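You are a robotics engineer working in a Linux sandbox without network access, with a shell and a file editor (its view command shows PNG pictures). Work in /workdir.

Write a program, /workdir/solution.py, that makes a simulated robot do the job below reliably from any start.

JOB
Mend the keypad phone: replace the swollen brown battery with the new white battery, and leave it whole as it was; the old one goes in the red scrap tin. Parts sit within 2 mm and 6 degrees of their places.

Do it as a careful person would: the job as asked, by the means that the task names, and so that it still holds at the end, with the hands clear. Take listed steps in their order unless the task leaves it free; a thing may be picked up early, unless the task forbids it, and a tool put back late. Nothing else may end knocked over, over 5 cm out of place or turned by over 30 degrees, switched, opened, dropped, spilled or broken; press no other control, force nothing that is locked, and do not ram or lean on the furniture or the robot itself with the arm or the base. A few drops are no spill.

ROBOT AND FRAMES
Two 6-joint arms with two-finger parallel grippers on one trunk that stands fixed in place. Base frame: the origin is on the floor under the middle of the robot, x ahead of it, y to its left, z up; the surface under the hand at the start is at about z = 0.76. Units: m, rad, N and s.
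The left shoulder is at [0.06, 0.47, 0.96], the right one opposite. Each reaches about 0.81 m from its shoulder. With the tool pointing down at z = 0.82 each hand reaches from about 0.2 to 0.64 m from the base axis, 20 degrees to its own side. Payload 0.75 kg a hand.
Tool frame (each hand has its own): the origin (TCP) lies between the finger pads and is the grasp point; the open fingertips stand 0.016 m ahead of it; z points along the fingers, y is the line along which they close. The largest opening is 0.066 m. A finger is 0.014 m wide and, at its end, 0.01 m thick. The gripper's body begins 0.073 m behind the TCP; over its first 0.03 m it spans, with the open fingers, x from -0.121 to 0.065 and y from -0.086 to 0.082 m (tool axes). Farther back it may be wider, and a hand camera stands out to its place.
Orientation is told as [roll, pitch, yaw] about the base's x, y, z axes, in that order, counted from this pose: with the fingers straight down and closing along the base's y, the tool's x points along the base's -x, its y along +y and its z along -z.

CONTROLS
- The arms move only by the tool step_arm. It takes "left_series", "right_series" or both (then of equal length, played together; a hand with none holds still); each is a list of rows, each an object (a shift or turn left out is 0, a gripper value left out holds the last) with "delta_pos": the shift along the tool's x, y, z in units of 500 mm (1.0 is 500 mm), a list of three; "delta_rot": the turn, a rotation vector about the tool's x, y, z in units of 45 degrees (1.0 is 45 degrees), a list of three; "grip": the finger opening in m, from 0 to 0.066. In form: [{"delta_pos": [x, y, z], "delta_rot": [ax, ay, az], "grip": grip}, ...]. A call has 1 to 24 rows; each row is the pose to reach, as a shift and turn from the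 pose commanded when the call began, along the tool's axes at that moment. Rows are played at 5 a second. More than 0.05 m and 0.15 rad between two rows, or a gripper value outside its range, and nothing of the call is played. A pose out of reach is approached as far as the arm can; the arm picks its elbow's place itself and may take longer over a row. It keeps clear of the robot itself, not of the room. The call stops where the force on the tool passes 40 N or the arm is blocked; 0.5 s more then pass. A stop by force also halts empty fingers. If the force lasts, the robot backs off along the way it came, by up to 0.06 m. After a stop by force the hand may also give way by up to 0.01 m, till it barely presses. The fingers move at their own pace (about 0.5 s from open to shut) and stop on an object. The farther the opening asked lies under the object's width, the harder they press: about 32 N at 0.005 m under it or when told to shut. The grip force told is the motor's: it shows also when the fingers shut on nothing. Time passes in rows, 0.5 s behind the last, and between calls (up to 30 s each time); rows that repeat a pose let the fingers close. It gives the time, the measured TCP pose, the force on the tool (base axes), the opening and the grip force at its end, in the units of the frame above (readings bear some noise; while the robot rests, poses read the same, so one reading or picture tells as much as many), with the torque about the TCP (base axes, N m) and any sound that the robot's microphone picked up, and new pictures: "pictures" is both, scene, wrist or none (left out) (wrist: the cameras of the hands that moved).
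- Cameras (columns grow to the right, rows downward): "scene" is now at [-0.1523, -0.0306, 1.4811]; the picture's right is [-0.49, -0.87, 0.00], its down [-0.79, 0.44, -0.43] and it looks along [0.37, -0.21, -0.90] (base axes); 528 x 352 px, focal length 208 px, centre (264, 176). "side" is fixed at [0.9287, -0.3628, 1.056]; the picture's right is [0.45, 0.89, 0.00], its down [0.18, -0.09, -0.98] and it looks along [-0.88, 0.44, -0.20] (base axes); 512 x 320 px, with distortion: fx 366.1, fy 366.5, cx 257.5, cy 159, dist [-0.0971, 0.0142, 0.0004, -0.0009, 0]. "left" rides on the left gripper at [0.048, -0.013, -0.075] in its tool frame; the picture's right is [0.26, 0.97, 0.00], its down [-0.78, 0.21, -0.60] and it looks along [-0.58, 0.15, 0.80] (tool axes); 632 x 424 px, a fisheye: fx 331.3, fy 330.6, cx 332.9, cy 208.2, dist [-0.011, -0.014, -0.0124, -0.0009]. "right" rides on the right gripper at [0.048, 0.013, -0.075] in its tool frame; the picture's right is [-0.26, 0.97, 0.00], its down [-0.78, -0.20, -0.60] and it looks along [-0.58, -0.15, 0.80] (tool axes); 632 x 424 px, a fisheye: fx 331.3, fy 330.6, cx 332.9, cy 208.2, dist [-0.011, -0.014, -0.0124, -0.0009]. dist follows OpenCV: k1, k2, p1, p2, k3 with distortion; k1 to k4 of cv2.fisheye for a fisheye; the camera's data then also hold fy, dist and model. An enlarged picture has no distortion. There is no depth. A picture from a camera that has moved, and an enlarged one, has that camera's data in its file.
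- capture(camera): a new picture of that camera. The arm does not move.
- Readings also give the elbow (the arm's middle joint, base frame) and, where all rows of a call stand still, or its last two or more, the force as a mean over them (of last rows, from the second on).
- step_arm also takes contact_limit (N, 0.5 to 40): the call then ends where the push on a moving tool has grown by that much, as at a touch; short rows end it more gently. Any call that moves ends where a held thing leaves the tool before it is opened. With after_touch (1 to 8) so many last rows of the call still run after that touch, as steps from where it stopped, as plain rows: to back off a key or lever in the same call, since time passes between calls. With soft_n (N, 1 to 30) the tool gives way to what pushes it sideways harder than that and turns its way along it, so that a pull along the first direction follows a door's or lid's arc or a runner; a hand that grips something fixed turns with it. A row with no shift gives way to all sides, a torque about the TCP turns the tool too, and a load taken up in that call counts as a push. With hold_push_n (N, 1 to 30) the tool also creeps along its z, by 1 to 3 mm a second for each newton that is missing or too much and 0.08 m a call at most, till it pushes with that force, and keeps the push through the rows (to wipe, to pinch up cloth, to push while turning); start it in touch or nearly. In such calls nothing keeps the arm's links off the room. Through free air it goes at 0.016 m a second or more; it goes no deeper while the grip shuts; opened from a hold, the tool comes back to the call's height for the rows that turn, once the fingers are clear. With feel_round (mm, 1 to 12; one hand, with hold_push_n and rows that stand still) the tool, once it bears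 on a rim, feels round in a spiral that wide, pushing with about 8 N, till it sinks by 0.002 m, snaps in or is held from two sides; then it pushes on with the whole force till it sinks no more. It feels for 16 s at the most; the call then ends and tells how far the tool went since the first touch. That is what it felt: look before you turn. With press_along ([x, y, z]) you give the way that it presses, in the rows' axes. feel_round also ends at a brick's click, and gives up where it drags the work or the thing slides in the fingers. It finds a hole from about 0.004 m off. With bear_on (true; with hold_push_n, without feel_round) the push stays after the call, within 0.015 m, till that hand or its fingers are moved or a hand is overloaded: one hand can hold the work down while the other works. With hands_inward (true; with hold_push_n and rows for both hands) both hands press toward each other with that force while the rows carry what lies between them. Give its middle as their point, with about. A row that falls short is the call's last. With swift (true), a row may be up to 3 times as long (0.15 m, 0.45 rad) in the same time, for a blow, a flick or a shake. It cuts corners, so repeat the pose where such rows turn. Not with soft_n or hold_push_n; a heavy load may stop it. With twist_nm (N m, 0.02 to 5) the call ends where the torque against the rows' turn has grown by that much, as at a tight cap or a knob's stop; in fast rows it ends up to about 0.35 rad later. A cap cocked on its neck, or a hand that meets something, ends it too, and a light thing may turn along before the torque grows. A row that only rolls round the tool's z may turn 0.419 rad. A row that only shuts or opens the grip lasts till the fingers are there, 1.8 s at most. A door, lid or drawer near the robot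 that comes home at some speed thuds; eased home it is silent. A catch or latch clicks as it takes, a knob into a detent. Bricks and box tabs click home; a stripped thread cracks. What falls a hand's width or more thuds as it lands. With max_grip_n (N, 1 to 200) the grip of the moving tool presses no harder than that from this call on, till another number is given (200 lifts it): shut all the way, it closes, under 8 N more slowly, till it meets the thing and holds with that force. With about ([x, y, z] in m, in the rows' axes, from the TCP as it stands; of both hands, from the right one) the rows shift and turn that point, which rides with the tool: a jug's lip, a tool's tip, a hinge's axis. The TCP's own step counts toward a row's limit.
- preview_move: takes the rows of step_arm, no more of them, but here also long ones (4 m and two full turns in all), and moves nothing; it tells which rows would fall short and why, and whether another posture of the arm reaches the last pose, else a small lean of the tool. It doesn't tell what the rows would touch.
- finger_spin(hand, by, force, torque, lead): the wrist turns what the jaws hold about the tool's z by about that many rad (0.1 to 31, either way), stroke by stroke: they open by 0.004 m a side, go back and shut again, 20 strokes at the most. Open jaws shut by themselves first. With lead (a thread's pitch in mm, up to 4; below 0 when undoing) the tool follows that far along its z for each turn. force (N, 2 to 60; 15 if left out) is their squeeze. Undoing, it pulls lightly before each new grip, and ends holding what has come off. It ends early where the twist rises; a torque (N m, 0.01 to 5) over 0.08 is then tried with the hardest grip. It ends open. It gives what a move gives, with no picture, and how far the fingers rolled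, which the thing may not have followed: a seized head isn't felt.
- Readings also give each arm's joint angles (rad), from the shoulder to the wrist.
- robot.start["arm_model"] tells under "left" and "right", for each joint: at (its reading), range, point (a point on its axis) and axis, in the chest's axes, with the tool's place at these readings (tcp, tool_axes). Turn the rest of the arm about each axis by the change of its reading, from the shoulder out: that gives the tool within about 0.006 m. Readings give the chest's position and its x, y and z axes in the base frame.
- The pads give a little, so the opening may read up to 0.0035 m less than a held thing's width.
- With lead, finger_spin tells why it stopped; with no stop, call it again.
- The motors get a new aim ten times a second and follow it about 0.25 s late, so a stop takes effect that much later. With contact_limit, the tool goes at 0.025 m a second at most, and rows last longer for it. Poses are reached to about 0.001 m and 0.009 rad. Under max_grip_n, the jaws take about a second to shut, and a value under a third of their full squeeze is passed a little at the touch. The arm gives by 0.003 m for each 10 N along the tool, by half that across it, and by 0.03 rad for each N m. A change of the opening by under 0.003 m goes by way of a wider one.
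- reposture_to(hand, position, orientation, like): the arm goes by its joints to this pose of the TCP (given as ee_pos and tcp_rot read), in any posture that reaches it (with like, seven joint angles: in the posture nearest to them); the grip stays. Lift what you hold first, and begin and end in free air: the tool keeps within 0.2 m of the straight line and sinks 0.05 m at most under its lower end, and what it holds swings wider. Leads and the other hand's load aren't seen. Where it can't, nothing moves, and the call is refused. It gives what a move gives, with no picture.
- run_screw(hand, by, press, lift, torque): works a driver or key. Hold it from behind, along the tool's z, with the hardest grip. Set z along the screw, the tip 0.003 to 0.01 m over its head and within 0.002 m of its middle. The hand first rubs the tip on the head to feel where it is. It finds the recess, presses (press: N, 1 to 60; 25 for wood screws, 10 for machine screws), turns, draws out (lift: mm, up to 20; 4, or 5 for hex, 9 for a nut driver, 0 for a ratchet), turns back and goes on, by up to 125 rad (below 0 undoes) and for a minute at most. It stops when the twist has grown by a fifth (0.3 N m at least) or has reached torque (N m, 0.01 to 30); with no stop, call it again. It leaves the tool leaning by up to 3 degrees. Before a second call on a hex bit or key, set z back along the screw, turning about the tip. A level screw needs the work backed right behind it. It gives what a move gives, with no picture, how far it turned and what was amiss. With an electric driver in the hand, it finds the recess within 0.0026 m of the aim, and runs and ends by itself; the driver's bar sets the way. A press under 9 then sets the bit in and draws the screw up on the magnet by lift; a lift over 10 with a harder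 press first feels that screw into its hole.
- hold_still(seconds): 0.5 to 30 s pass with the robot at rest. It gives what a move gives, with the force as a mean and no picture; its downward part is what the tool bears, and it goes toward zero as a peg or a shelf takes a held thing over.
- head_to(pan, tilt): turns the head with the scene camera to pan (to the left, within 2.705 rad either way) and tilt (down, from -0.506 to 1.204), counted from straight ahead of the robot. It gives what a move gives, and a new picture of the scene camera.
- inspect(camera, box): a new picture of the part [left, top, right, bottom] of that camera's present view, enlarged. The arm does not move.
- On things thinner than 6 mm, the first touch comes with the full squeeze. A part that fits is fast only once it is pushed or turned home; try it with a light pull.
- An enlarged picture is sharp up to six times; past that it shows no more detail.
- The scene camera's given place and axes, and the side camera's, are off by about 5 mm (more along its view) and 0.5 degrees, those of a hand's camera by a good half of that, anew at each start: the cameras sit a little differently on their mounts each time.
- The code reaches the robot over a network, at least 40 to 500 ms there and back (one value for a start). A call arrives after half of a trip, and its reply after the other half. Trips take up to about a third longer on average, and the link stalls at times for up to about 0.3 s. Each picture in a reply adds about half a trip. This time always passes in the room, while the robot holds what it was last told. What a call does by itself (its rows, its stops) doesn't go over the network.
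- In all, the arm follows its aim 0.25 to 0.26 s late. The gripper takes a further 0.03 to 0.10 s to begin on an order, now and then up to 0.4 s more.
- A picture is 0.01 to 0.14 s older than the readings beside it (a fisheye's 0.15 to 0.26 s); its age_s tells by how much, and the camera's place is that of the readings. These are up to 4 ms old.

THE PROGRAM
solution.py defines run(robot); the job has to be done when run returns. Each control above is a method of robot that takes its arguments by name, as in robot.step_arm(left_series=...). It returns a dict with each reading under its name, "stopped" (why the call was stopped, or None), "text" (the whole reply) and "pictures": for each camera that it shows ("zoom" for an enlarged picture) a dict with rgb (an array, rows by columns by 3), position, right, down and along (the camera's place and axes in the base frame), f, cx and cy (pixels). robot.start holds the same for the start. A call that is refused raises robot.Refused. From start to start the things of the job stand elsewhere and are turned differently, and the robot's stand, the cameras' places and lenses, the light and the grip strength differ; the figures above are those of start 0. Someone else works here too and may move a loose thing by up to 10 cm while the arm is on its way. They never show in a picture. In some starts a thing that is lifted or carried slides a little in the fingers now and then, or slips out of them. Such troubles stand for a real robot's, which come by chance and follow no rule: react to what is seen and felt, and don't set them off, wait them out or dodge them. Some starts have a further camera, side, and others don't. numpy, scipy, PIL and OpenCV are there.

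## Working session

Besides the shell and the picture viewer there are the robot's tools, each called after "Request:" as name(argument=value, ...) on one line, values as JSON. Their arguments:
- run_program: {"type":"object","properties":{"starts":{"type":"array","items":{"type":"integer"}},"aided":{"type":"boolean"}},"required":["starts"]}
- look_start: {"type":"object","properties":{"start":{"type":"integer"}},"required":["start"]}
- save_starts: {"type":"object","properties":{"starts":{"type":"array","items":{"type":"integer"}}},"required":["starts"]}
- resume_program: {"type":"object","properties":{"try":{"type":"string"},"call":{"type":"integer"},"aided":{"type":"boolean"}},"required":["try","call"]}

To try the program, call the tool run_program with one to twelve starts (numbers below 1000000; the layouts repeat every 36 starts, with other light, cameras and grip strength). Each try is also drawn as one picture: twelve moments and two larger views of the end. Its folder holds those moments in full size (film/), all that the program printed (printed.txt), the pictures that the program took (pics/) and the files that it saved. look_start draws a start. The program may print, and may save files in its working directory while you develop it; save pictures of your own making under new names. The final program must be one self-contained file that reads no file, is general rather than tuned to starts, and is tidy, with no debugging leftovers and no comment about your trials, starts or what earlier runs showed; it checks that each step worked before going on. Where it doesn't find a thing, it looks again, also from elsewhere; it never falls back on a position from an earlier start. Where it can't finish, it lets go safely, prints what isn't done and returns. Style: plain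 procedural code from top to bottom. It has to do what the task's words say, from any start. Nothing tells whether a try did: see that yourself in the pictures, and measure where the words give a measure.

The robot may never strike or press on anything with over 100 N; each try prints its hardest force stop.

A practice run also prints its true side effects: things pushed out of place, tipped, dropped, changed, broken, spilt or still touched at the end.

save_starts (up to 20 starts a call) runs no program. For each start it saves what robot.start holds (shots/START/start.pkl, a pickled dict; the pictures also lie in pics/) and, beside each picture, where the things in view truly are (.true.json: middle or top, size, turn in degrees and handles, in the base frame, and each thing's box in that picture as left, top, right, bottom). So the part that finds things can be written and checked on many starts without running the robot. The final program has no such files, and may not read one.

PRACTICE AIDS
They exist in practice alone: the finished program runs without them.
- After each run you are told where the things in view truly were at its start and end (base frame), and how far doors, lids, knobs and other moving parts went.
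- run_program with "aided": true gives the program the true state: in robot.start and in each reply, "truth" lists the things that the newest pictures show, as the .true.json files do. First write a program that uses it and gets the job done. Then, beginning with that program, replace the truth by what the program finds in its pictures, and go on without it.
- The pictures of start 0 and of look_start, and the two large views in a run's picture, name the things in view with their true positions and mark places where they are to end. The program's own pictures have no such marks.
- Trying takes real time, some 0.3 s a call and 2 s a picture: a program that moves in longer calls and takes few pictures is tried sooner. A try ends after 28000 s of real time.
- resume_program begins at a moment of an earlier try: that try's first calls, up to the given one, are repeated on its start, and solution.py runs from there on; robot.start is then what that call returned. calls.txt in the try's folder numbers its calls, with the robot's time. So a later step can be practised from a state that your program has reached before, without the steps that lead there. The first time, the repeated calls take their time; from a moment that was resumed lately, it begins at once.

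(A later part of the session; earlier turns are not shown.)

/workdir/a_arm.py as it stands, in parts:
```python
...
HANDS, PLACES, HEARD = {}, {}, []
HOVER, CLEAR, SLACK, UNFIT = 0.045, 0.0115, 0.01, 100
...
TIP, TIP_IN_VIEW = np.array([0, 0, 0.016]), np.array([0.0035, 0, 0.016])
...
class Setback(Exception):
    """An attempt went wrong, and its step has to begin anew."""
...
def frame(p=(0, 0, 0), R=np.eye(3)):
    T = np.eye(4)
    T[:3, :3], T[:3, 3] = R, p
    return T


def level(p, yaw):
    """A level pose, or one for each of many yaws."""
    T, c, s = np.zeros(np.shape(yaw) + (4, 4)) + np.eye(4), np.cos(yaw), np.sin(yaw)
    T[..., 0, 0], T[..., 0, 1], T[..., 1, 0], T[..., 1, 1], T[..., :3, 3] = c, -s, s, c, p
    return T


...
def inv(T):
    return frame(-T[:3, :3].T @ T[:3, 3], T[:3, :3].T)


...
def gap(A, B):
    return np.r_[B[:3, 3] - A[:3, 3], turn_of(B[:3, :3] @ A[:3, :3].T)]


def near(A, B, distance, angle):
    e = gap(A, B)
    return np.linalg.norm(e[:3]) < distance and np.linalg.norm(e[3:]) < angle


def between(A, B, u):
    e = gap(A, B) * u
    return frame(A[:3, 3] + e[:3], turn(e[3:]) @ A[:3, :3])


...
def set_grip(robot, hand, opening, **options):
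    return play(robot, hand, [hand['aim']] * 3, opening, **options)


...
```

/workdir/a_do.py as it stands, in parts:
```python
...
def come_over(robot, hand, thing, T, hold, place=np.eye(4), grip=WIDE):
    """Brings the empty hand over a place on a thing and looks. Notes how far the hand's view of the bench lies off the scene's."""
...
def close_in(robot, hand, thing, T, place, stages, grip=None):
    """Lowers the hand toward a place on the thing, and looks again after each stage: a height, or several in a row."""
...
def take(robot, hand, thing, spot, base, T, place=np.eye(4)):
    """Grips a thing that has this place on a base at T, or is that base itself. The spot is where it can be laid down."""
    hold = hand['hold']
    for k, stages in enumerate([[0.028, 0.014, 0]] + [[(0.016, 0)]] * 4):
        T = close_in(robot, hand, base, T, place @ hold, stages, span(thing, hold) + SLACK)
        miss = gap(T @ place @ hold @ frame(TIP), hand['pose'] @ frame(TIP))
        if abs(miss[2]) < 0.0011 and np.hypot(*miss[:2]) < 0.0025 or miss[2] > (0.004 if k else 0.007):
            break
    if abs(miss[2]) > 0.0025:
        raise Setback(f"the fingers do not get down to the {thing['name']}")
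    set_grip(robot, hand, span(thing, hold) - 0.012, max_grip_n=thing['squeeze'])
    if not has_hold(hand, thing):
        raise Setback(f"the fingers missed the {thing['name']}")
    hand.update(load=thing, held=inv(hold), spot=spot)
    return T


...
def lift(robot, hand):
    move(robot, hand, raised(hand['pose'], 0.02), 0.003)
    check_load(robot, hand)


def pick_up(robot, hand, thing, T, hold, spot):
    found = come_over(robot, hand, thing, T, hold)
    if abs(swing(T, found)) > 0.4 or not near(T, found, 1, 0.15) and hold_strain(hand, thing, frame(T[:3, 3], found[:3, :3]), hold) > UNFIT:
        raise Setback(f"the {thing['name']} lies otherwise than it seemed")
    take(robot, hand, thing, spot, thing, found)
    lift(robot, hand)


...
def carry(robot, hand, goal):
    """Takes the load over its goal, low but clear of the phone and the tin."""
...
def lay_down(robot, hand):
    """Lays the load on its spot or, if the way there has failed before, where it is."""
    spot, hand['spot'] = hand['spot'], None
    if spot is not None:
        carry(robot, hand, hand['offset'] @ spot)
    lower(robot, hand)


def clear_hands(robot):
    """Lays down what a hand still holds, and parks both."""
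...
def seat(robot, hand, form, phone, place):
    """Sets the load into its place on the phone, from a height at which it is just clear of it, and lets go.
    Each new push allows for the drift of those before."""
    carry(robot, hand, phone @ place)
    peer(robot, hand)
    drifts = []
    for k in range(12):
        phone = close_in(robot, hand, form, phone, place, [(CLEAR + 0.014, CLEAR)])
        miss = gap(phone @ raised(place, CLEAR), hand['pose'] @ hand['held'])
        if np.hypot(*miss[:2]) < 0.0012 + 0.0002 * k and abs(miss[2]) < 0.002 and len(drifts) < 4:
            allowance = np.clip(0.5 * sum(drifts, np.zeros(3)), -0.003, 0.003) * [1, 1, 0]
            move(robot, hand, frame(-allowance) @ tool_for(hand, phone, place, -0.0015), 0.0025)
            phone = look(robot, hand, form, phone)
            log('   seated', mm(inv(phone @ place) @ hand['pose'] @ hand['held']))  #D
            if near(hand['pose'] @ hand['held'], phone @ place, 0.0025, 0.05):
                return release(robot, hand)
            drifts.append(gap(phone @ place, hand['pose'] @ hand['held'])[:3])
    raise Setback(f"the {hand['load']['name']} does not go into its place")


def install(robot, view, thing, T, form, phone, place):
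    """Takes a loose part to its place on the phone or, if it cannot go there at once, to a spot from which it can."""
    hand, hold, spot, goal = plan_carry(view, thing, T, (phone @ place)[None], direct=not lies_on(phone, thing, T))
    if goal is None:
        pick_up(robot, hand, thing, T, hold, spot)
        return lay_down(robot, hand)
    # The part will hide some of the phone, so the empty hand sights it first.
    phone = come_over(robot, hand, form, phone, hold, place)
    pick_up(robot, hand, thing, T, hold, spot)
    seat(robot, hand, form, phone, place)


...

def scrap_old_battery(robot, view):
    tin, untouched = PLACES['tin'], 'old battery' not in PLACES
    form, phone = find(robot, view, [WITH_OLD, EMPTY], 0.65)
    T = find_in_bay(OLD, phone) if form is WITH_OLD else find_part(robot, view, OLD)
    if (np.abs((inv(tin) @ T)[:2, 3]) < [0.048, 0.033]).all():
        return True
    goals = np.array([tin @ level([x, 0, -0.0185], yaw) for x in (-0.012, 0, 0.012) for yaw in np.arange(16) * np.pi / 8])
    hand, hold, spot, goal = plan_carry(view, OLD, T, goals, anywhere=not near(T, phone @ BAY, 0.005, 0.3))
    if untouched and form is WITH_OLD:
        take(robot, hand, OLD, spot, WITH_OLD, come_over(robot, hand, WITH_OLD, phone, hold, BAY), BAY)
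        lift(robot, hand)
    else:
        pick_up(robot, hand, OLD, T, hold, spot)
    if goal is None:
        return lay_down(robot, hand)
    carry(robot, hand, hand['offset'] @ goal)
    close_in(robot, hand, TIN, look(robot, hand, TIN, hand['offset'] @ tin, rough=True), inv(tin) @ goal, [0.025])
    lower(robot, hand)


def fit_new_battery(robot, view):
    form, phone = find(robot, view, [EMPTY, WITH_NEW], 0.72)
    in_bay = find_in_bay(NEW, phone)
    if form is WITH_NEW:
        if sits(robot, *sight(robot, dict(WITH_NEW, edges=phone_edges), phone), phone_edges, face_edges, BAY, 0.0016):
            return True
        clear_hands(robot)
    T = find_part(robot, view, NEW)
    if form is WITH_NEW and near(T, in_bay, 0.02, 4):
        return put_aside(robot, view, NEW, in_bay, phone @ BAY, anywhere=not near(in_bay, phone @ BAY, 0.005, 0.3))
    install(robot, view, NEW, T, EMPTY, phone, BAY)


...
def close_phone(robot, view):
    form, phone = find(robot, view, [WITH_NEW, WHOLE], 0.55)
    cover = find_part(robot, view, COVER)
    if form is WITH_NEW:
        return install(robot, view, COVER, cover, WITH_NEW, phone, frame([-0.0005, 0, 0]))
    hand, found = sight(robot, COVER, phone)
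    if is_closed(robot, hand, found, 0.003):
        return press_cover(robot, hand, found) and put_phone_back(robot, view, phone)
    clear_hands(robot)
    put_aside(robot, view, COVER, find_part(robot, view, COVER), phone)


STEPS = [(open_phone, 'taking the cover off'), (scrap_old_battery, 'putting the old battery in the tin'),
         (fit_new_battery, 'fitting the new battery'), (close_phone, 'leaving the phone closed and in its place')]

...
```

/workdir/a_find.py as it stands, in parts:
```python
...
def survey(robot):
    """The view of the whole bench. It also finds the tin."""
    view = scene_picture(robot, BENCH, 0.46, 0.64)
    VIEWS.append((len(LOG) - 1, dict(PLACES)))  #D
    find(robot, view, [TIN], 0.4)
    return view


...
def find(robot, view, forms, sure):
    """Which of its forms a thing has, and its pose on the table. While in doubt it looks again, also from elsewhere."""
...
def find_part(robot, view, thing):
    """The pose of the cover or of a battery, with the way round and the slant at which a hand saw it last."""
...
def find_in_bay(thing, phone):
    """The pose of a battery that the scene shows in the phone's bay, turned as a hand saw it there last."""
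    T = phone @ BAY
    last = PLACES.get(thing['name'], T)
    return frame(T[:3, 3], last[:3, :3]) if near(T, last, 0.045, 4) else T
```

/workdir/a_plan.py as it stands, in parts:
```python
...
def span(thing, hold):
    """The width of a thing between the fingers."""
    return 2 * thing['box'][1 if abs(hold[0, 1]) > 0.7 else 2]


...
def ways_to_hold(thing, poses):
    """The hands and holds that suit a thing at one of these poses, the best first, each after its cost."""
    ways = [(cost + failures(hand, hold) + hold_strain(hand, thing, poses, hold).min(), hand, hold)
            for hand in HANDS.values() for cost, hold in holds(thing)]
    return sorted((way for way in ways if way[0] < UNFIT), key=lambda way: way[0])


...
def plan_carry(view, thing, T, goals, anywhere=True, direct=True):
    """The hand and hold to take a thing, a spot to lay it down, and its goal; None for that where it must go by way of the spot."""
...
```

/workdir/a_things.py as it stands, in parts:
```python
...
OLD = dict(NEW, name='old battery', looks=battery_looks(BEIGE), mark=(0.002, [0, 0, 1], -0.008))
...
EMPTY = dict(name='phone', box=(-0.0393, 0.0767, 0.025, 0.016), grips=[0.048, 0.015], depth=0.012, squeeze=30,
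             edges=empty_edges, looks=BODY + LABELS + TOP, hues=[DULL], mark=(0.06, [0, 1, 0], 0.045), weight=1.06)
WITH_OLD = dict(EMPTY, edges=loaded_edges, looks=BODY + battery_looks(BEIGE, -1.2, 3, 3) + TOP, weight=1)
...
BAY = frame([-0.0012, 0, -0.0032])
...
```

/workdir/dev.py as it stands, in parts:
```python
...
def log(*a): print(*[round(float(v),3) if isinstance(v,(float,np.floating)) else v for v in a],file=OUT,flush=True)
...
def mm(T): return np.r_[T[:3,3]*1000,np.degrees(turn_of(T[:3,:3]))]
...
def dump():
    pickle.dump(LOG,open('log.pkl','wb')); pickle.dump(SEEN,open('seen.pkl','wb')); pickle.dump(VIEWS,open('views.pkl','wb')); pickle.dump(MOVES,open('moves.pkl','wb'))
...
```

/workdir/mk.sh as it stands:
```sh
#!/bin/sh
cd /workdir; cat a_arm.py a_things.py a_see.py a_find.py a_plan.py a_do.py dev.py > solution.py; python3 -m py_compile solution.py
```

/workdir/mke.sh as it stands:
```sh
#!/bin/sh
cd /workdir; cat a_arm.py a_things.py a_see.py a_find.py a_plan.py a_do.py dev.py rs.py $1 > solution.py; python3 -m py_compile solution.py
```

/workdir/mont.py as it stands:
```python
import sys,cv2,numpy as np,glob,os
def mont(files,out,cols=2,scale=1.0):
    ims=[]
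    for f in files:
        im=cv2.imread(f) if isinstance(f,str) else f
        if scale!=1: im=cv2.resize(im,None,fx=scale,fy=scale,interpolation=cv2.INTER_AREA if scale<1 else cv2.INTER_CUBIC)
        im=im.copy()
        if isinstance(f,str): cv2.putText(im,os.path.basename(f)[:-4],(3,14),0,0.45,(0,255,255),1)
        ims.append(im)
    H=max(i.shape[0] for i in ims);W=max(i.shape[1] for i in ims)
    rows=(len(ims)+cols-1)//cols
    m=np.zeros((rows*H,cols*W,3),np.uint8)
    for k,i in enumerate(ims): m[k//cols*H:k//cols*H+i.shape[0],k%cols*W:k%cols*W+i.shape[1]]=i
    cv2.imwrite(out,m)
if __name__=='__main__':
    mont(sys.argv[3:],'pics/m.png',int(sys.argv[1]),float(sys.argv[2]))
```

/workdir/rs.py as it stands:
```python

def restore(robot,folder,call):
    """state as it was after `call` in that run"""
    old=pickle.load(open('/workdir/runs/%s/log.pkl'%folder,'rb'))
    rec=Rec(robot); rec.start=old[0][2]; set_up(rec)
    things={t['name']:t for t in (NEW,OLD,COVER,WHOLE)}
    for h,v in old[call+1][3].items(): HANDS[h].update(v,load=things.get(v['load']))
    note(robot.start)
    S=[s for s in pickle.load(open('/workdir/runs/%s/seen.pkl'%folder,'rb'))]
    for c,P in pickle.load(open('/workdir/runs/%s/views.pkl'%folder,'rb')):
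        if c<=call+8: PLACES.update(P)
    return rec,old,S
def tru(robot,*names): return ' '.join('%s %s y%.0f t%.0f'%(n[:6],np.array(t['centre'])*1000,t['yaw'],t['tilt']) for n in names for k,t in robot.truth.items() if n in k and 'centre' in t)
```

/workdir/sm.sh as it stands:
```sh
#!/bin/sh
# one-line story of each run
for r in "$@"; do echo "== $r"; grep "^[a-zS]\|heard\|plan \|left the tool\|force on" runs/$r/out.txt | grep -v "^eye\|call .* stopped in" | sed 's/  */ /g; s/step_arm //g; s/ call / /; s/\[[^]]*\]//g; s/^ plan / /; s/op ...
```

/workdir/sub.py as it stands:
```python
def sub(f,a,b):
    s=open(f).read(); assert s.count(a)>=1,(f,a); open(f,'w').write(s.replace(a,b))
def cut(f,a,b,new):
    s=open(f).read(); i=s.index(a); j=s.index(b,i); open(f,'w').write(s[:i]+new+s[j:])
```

```bash
cd /workdir && export OMP_NUM_THREADS=1 && python3 - <<'E'
from sub import *
cut('a_do.py',"    hold = hand['hold']\n    for k, stages in enumerate([[0.028","    if abs(miss[2]) > 0.0025:",'''    hold, short = hand['hold'], 0
    for stages in [[0.028, 0.014, 0]] + [[(0.016, 0)]] * 5:
        T = close_in(robot, hand, base, T, place @ hold, stages, span(thing, hold) + SLACK)
        miss = gap(T @ place @ hold @ frame(TIP), hand['pose'] @ frame(TIP))
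        if abs(miss[2]) < 0.0011 and np.hypot(*miss[:2]) < 0.0025 or max(miss[2] / 2, min(miss[2], short)) > 0.0035:
            break
        short = miss[2]
''')
sub('a_do.py',"for k in range(12):","for k in range(14):")
sub('a_do.py',"len(drifts) < 4","len(drifts) < 6")
sub('a_do.py',"frame([-0.0005, 0, 0])","frame([-0.0009, 0, 0])")
cut('a_do.py',"def scrap_old_battery(","    if goal is None:\n        return lay_down(robot, hand)\n    carry(",'''def scrap(robot, view, T, phone=None):
    """Takes the old battery from T, which may be in the bay of a phone, to the tin."""
    tin = PLACES['tin']
    if (np.abs((inv(tin) @ T)[:2, 3]) < [0.048, 0.033]).all():
        return True
    goals = np.array([tin @ level([x, 0, -0.0185], yaw) for x in (-0.012, 0, 0.012) for yaw in np.arange(16) * np.pi / 8])
    hand, hold, spot, goal = plan_carry(view, OLD, T, goals, anywhere=phone is None or not near(T, phone @ BAY, 0.005, 0.3))
    if 'old battery' in PLACES:
        pick_up(robot, hand, OLD, T, hold, spot)
    else:
        take(robot, hand, OLD, spot, WITH_OLD, come_over(robot, hand, WITH_OLD, phone, hold, BAY), BAY)
        lift(robot, hand)
''')
sub('a_do.py',"def fit_new_battery(",'''def scrap_loose_battery(robot, view):
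    return scrap(robot, view, find_part(robot, view, OLD))


def scrap_old_battery(robot, view):
    form, phone = find(robot, view, [WITH_OLD, EMPTY], 0.65)
    return scrap_loose_battery(robot, view) if form is EMPTY else scrap(robot, view, find_in_bay(OLD, phone), phone)


def fit_new_battery(''')
sub('a_do.py',"""(close_phone, 'leaving the phone closed and in its place')]""","""(close_phone, 'leaving the phone closed and in its place'),
         (scrap_loose_battery, 'making sure that the old battery is still in the tin')]""")
E
cat > e30.py <<'E'
def run(robot):
    rec,old,S=restore(robot,'037_start13',116)
    global set_up, STEPS
    set_up=lambda r:None; STEPS=STEPS[1:]
    try: job(rec)
    finally: dump()
E
./mke.sh e30.py; sed -n 112,120p runs/037_start13/calls.txt | cut -c1-120
```

```text
112 252.5 s inspect
113 256.7 s step_arm
114 259.4 s step_arm
115 259.5 s inspect
116 263.1 s step_arm
117 265.4 s step_arm
118 267.0 s step_arm
119 270.5 s step_arm
120 271.3 s reposture_to
```

Request:
resume_program(try="037_start13", call=116, aided=true)

```text
start 13: the program ran to its end; ended at 607 s after 163 calls; force stops 0; side effects: none; picture: runs/039_start13/film.png
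truly, at the start (base frame, m): black keypad phone middle [0.504, 0.058, 0.768], turned -91.0 degrees; new white battery middle [0.353, 0.076, 0.763], turned -113.0 degrees; teal battery cover middle [0.485, 0.059, 0.772], turned -91.0 degrees; tin top [0.439, -0.074, 0.764], turned 166.0 degrees; red scrap tin middle [0.439, -0.074, 0.774], turned 166.0 degrees; battery rest middle [0.456, 0.162, 0.766], turned -110.0 degrees
truly, at the end (base frame, m): black keypad phone middle [0.51, 0.066, 0.768], turned -90.0 degrees; new white battery middle [0.49, 0.066, 0.77], turned -89.0 degrees; teal battery cover middle [0.491, 0.066, 0.772], turned -90.0 degrees; swollen brown battery middle [0.446, -0.066, 0.767], turned 22.0 degrees; tin top [0.44, -0.074, 0.764], turned 167.0 degrees; battery rest middle [0.456, 0.162, 0.766], turned -110.0 degrees; red scrap tin middle [0.44, -0.074, 0.774], turned 167.0 degrees; red opened phone middle [0.635, 0.42, 0.764], turned -90.0 degrees
truly, parts that move: power bank button slides from 0 (shut) to 2 (open) mm: -0 at the start, -0 to -0 on the way, -0 at the end; soldering iron power button slides from 0 (shut) to 2 (open) mm: -0 at the start, -0 to -0 on the way, -0 at the end; charger lid turns from 0 (shut) to 105 (open) degrees: -0 at the start, -0 to -0 on the way, -0 at the end; hot plate dial turns from -50 (shut) to 50 (open) degrees: -50 at the start, -50 to -50 on the way, -50 at the end
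Setback: the cover is not where it was
The phone is mended.
```

```bash
cd /workdir && export OMP_NUM_THREADS=1; ./mk.sh; python3 ev.py 039_start13; ./sm.sh 039_start13; grep "spy [OWE]\|^[a-z]*_\|truth sw" runs/039_start13/out.txt | cut -c1-100 | head -40;  grep "spy OLD" runs/039_start13/out.txt | tail -3
```

```text
039_start13 bat [-0.1  0.   0. ] y1 t0 cov [-0.3  0.   0. ] y0 t0 old 10 ph 99mm/-47 tin 1mm/1 rest 0mm/0 F21 s 164
== 039_start13
SCRAP 0;FIT 5; new stop 0.231 Ln-0.00  direct 0.05 Ln-0.00;FIT 29;CLOSE 38; cover stop 0.667 Ln+0.15  direct 0.37 Ln+0.15;SETBACK the cover is not where it was;CLOSE 49; cover stop 2.158 Rn-0.00@-24  direct 102.91 RF+0.30;CLOSE 69; cover stop 1.138 Ln+0.15@-24  direct 1.06 Ln+0.15;CLOSE 102; 118 snap; phone stop 0.589 Ln-0.00@48  direct 0.52 Ln-0.45@48;CLOSE 139;scrap_loose_battery 158;
scrap_old_battery call 0
      truth swollen brown battery [0.446, -0.066, 0.767] 112.0 180
   spy WITH_OLD 0.02 0.765 [409.11  50.39  47.54]
   spy EMPTY 0.02 0.859 [409.11  50.39  47.54]
   spy WITH_OLD 0.28 0.762 [409.58  50.41  48.  ]
   spy EMPTY 0.28 0.862 [408.91  49.67  48.  ]
   spy OLD 0.02 0.341 [444.45 -36.17 137.35]
   spy OLD 0.28 0.731 [460.97 -56.47 -63.  ]
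fit_new_battery call 5
      truth swollen brown battery [0.446, -0.066, 0.767] 112.0 180
   spy EMPTY 0.02 0.865 [409.19  49.98  48.  ]
   spy WITH_NEW 0.02 0.791 [409.19  49.98  48.  ]
   spy EMPTY 0.28 0.861 [408.91  49.67  48.  ]
   spy WITH_NEW 0.28 0.786 [408.43  50.66  45.  ]
fit_new_battery call 29
      truth swollen brown battery [0.446, -0.066, 0.767] 112.0 180
   spy EMPTY 0.02 0.747 [410.56  49.52  49.14]
   spy WITH_NEW 0.02 0.878 [410.34  49.29  49.14]
   spy EMPTY 0.28 0.75 [410.96  48.95  48.  ]
   spy WITH_NEW 0.28 0.883 [410.21  49.62  48.  ]
close_phone call 38
      truth swollen brown battery [0.446, -0.066, 0.767] 112.0 180
   spy WITH_NEW 0.02 0.879 [410.08  50.03  46.66]
   spy WHOLE 0.02 0.614 [409.4   49.3   46.66]
   spy WITH_NEW 0.28 0.883 [410.21  49.62  48.  ]
   spy WHOLE 0.28 0.782 [327.39 -13.23  51.  ]
close_phone call 49
      truth swollen brown battery [0.446, -0.066, 0.767] 112.0 180
   spy WITH_NEW 0.02 0.881 [410.31  49.58  46.64]
   spy WHOLE 0.02 0.616 [408.89  49.53  46.64]
   spy WITH_NEW 0.28 0.884 [410.21  49.62  48.  ]
   spy WHOLE 0.28 passes over 0.817 [ 347.53  -79.26 -135.  ]
   spy WHOLE 0.28 0.613 [409.65  49.    48.  ]
close_phone call 69
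      truth swollen brown battery [0.446, -0.066, 0.767] 112.0 180
   spy WITH_NEW 0.02 0.884 [410.52  49.97  48.  ]
   spy WHOLE 0.02 0.561 [410.52  49.97  48.  ]
   spy WITH_NEW 0.28 0.881 [410.21  49.62  48.  ]
   spy WHOLE 0.28 passes over 0.832 [332.3  17.   93. ]
   spy WHOLE 0.28 0.603 [409.65  49.    48.  ]
   spy OLD 0.28 0.731 [460.97 -56.47 -63.  ]
   spy OLD 0.02 0.734 [460.78 -57.04 -66.  ]
   spy OLD 0.28 0.732 [460.97 -56.47 -63.  ]
```

```bash
cd /workdir && export OMP_NUM_THREADS=1; cat > e31.py <<'E'
def run(robot):
    rec,old,S=restore(robot,'039_start13',3)
    robot=rec
    try:
        clear_hands(robot); view=survey(robot); T=find_part(robot,view,OLD)
        for c,hand,hold in ways_to_hold(OLD,T)[:1]:
            print(mm(come_over(robot,hand,OLD,T,hold)))
    except Setback as e: print(e)
    finally: dump()
E
sed -i 's/old\[0\]\[2\]/pickle.load(open("\/workdir\/runs\/037_start13\/log.pkl","rb"))[0][2]/' rs.py; ./mke.sh e31.py; sed -i 's/pickle.load(open("\/workdir\/runs\/037_start13\/log.pkl","rb"))\[0\]\[2\]/old[0][2]/' rs.py; head -3 runs/039_start13/calls.txt; sed -n 116,122p runs/039_start13/calls.txt
```

```text
1 2.6 s step_arm
2 3.5 s reposture_to
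3 3.6 s inspect
116 261.1 s step_arm
117 263.7 s step_arm
118 267.8 s step_arm
119 269.3 s reposture_to
120 270.4 s head_to
121 270.6 s inspect
122 280.6 s head_to
```

Request:
resume_program(try="039_start13", call=119, aided=true)

```text
start 13: the program ran to its end; ended at 278 s after 4 calls; force stops 0; side effects: none; picture: runs/040_start13/film.png
truly, at the start (base frame, m): black keypad phone middle [0.504, 0.058, 0.768], turned -91.0 degrees; new white battery middle [0.353, 0.076, 0.763], turned -113.0 degrees; teal battery cover middle [0.485, 0.059, 0.772], turned -91.0 degrees; tin top [0.439, -0.074, 0.764], turned 166.0 degrees; red scrap tin middle [0.439, -0.074, 0.774], turned 166.0 degrees; battery rest middle [0.456, 0.162, 0.766], turned -110.0 degrees
truly, at the end (base frame, m): black keypad phone middle [0.412, 0.053, 0.768], turned -43.0 degrees; new white battery middle [0.353, 0.076, 0.763], turned -113.0 degrees; teal battery cover middle [0.324, -0.022, 0.764], turned -39.0 degrees; swollen brown battery middle [0.446, -0.054, 0.767], turned 66.0 degrees; tin top [0.44, -0.074, 0.764], turned 166.0 degrees; red scrap tin middle [0.44, -0.074, 0.774], turned 166.0 degrees; battery rest middle [0.456, 0.162, 0.766], turned -110.0 degrees; charging board middle [0.65, 0.09, 0.763], turned -86.0 degrees; power bank button middle [0.714, -0.045, 0.779], slid to -0.0 (shut 0.0, open 0.002); soldering iron power button middle [0.725, -0.115, 0.796], slid to -0.0 (shut 0.0, open 0.002); cordless soldering iron middle [0.793, -0.115, 0.786], turned 0.0 degrees; soldering iron rest middle [0.774, -0.115, 0.774], turned 0.0 degrees; wireless power bank middle [0.795, -0.02, 0.769], turned -90.0 degrees; red opened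 phone middle [0.635, 0.42, 0.764], turned -90.0 degrees; battery charger middle [0.825, 0.1, 0.774], turned -90.0 degrees; charger lid middle [0.837, 0.101, 0.793], turned to -0.0 degrees (shut 0.0, open 105.0)
truly, parts that move: power bank button slides from 0 (shut) to 2 (open) mm: -0 at the start, -0 to -0 on the way, -0 at the end; soldering iron power button slides from 0 (shut) to 2 (open) mm: -0 at the start, -0 to -0 on the way, -0 at the end; charger lid turns from 0 (shut) to 105 (open) degrees: -0 at the start, -0 to -0 on the way, -0 at the end
the old battery is not where it was
```

```bash
cd /workdir && ./mk.sh; cut -c1-140 runs/040_start13/out.txt; ls runs/040_start13/pics | tail; python3 mont.py 2 1 runs/040_start13/seen000.jpg $(ls runs/040_start13/pics/*zoom*.png | head -1)
```

```text
      truth black keypad phone [0.412, 0.053, 0.768] 47.0 0
      truth new white battery [0.353, 0.076, 0.763] -23.0 0
      truth teal battery cover [0.324, -0.022, 0.764] 51.0 0
      truth swollen brown battery [0.43, -0.081, 0.767] 156.0 180
      truth red scrap tin [0.44, -0.074, 0.774] -104.0 0
   spy TIN 0.02 0.619 [ 447.14  -64.21 -105.  ]
   spy TIN 0.28 0.619 [ 447.37  -64.27 -105.  ]
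   spy OLD 0.02 0.791 [451.59 -74.98 -24.  ]
   spy OLD 0.28 0.789 [451.5  -74.48 -24.  ]
   spy OLD 0.035 0.755 [449.08 -57.08 -27.  ]
   seen 0 call 4 OLD 0.59 d [  -1.95   -0.59    3.06   -4.85    0.22 -179.29]
148_scene.json
148_scene.png
149_zoom.json
149_zoom.png
151_zoom.json
151_zoom.png
```

View /workdir/pics/m.png

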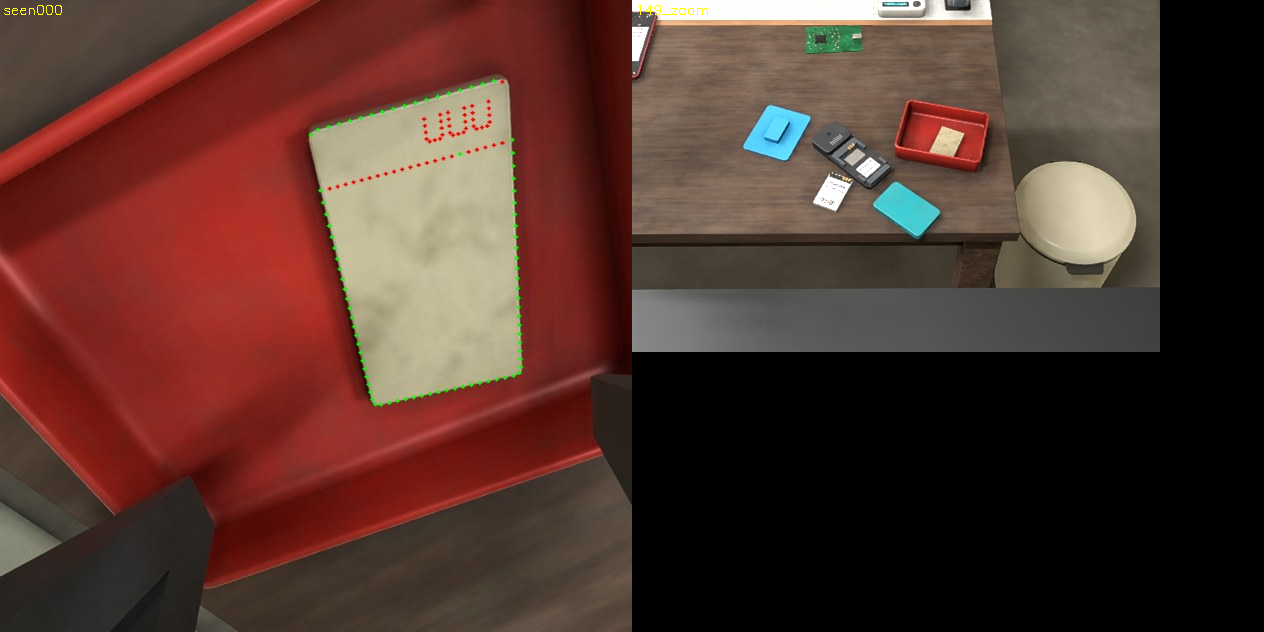

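```bash
cd /workdir && cat > e32.py <<'E'
# practice only: lets go of the load somewhere on the way, to exercise the recovery
true_carry=carry; DROPS=[]; RNG=[]
def carry(robot,hand,goal):
    if not RNG: RNG.append(np.random.default_rng(int(np.sum(robot.start['pictures']['scene']['rgb'][::7,::7]))))
    rng=RNG[0]
    if len(DROPS)>=3 or rng.random()>(0.2 if hand['load']['name']=='phone' else 0.5): return true_carry(robot,hand,goal)
    global move
    true_move=move; u=rng.uniform(0.05,1)
    def part(robot,hand,goals,step):
        true_move(robot,hand,[goals[0],between(goals[0],goals[1],u)],step)
    move=part
    try: true_carry(robot,hand,goal)
    finally: move=true_move
    DROPS.append(u); log('letgo',hand['load']['name'],u)
    set_grip(robot,hand,span(hand['load'],hand['hold'])+0.008)
    raise Setback('practice drop')
E
./mke.sh e32.py
```

```text
(no output)
```

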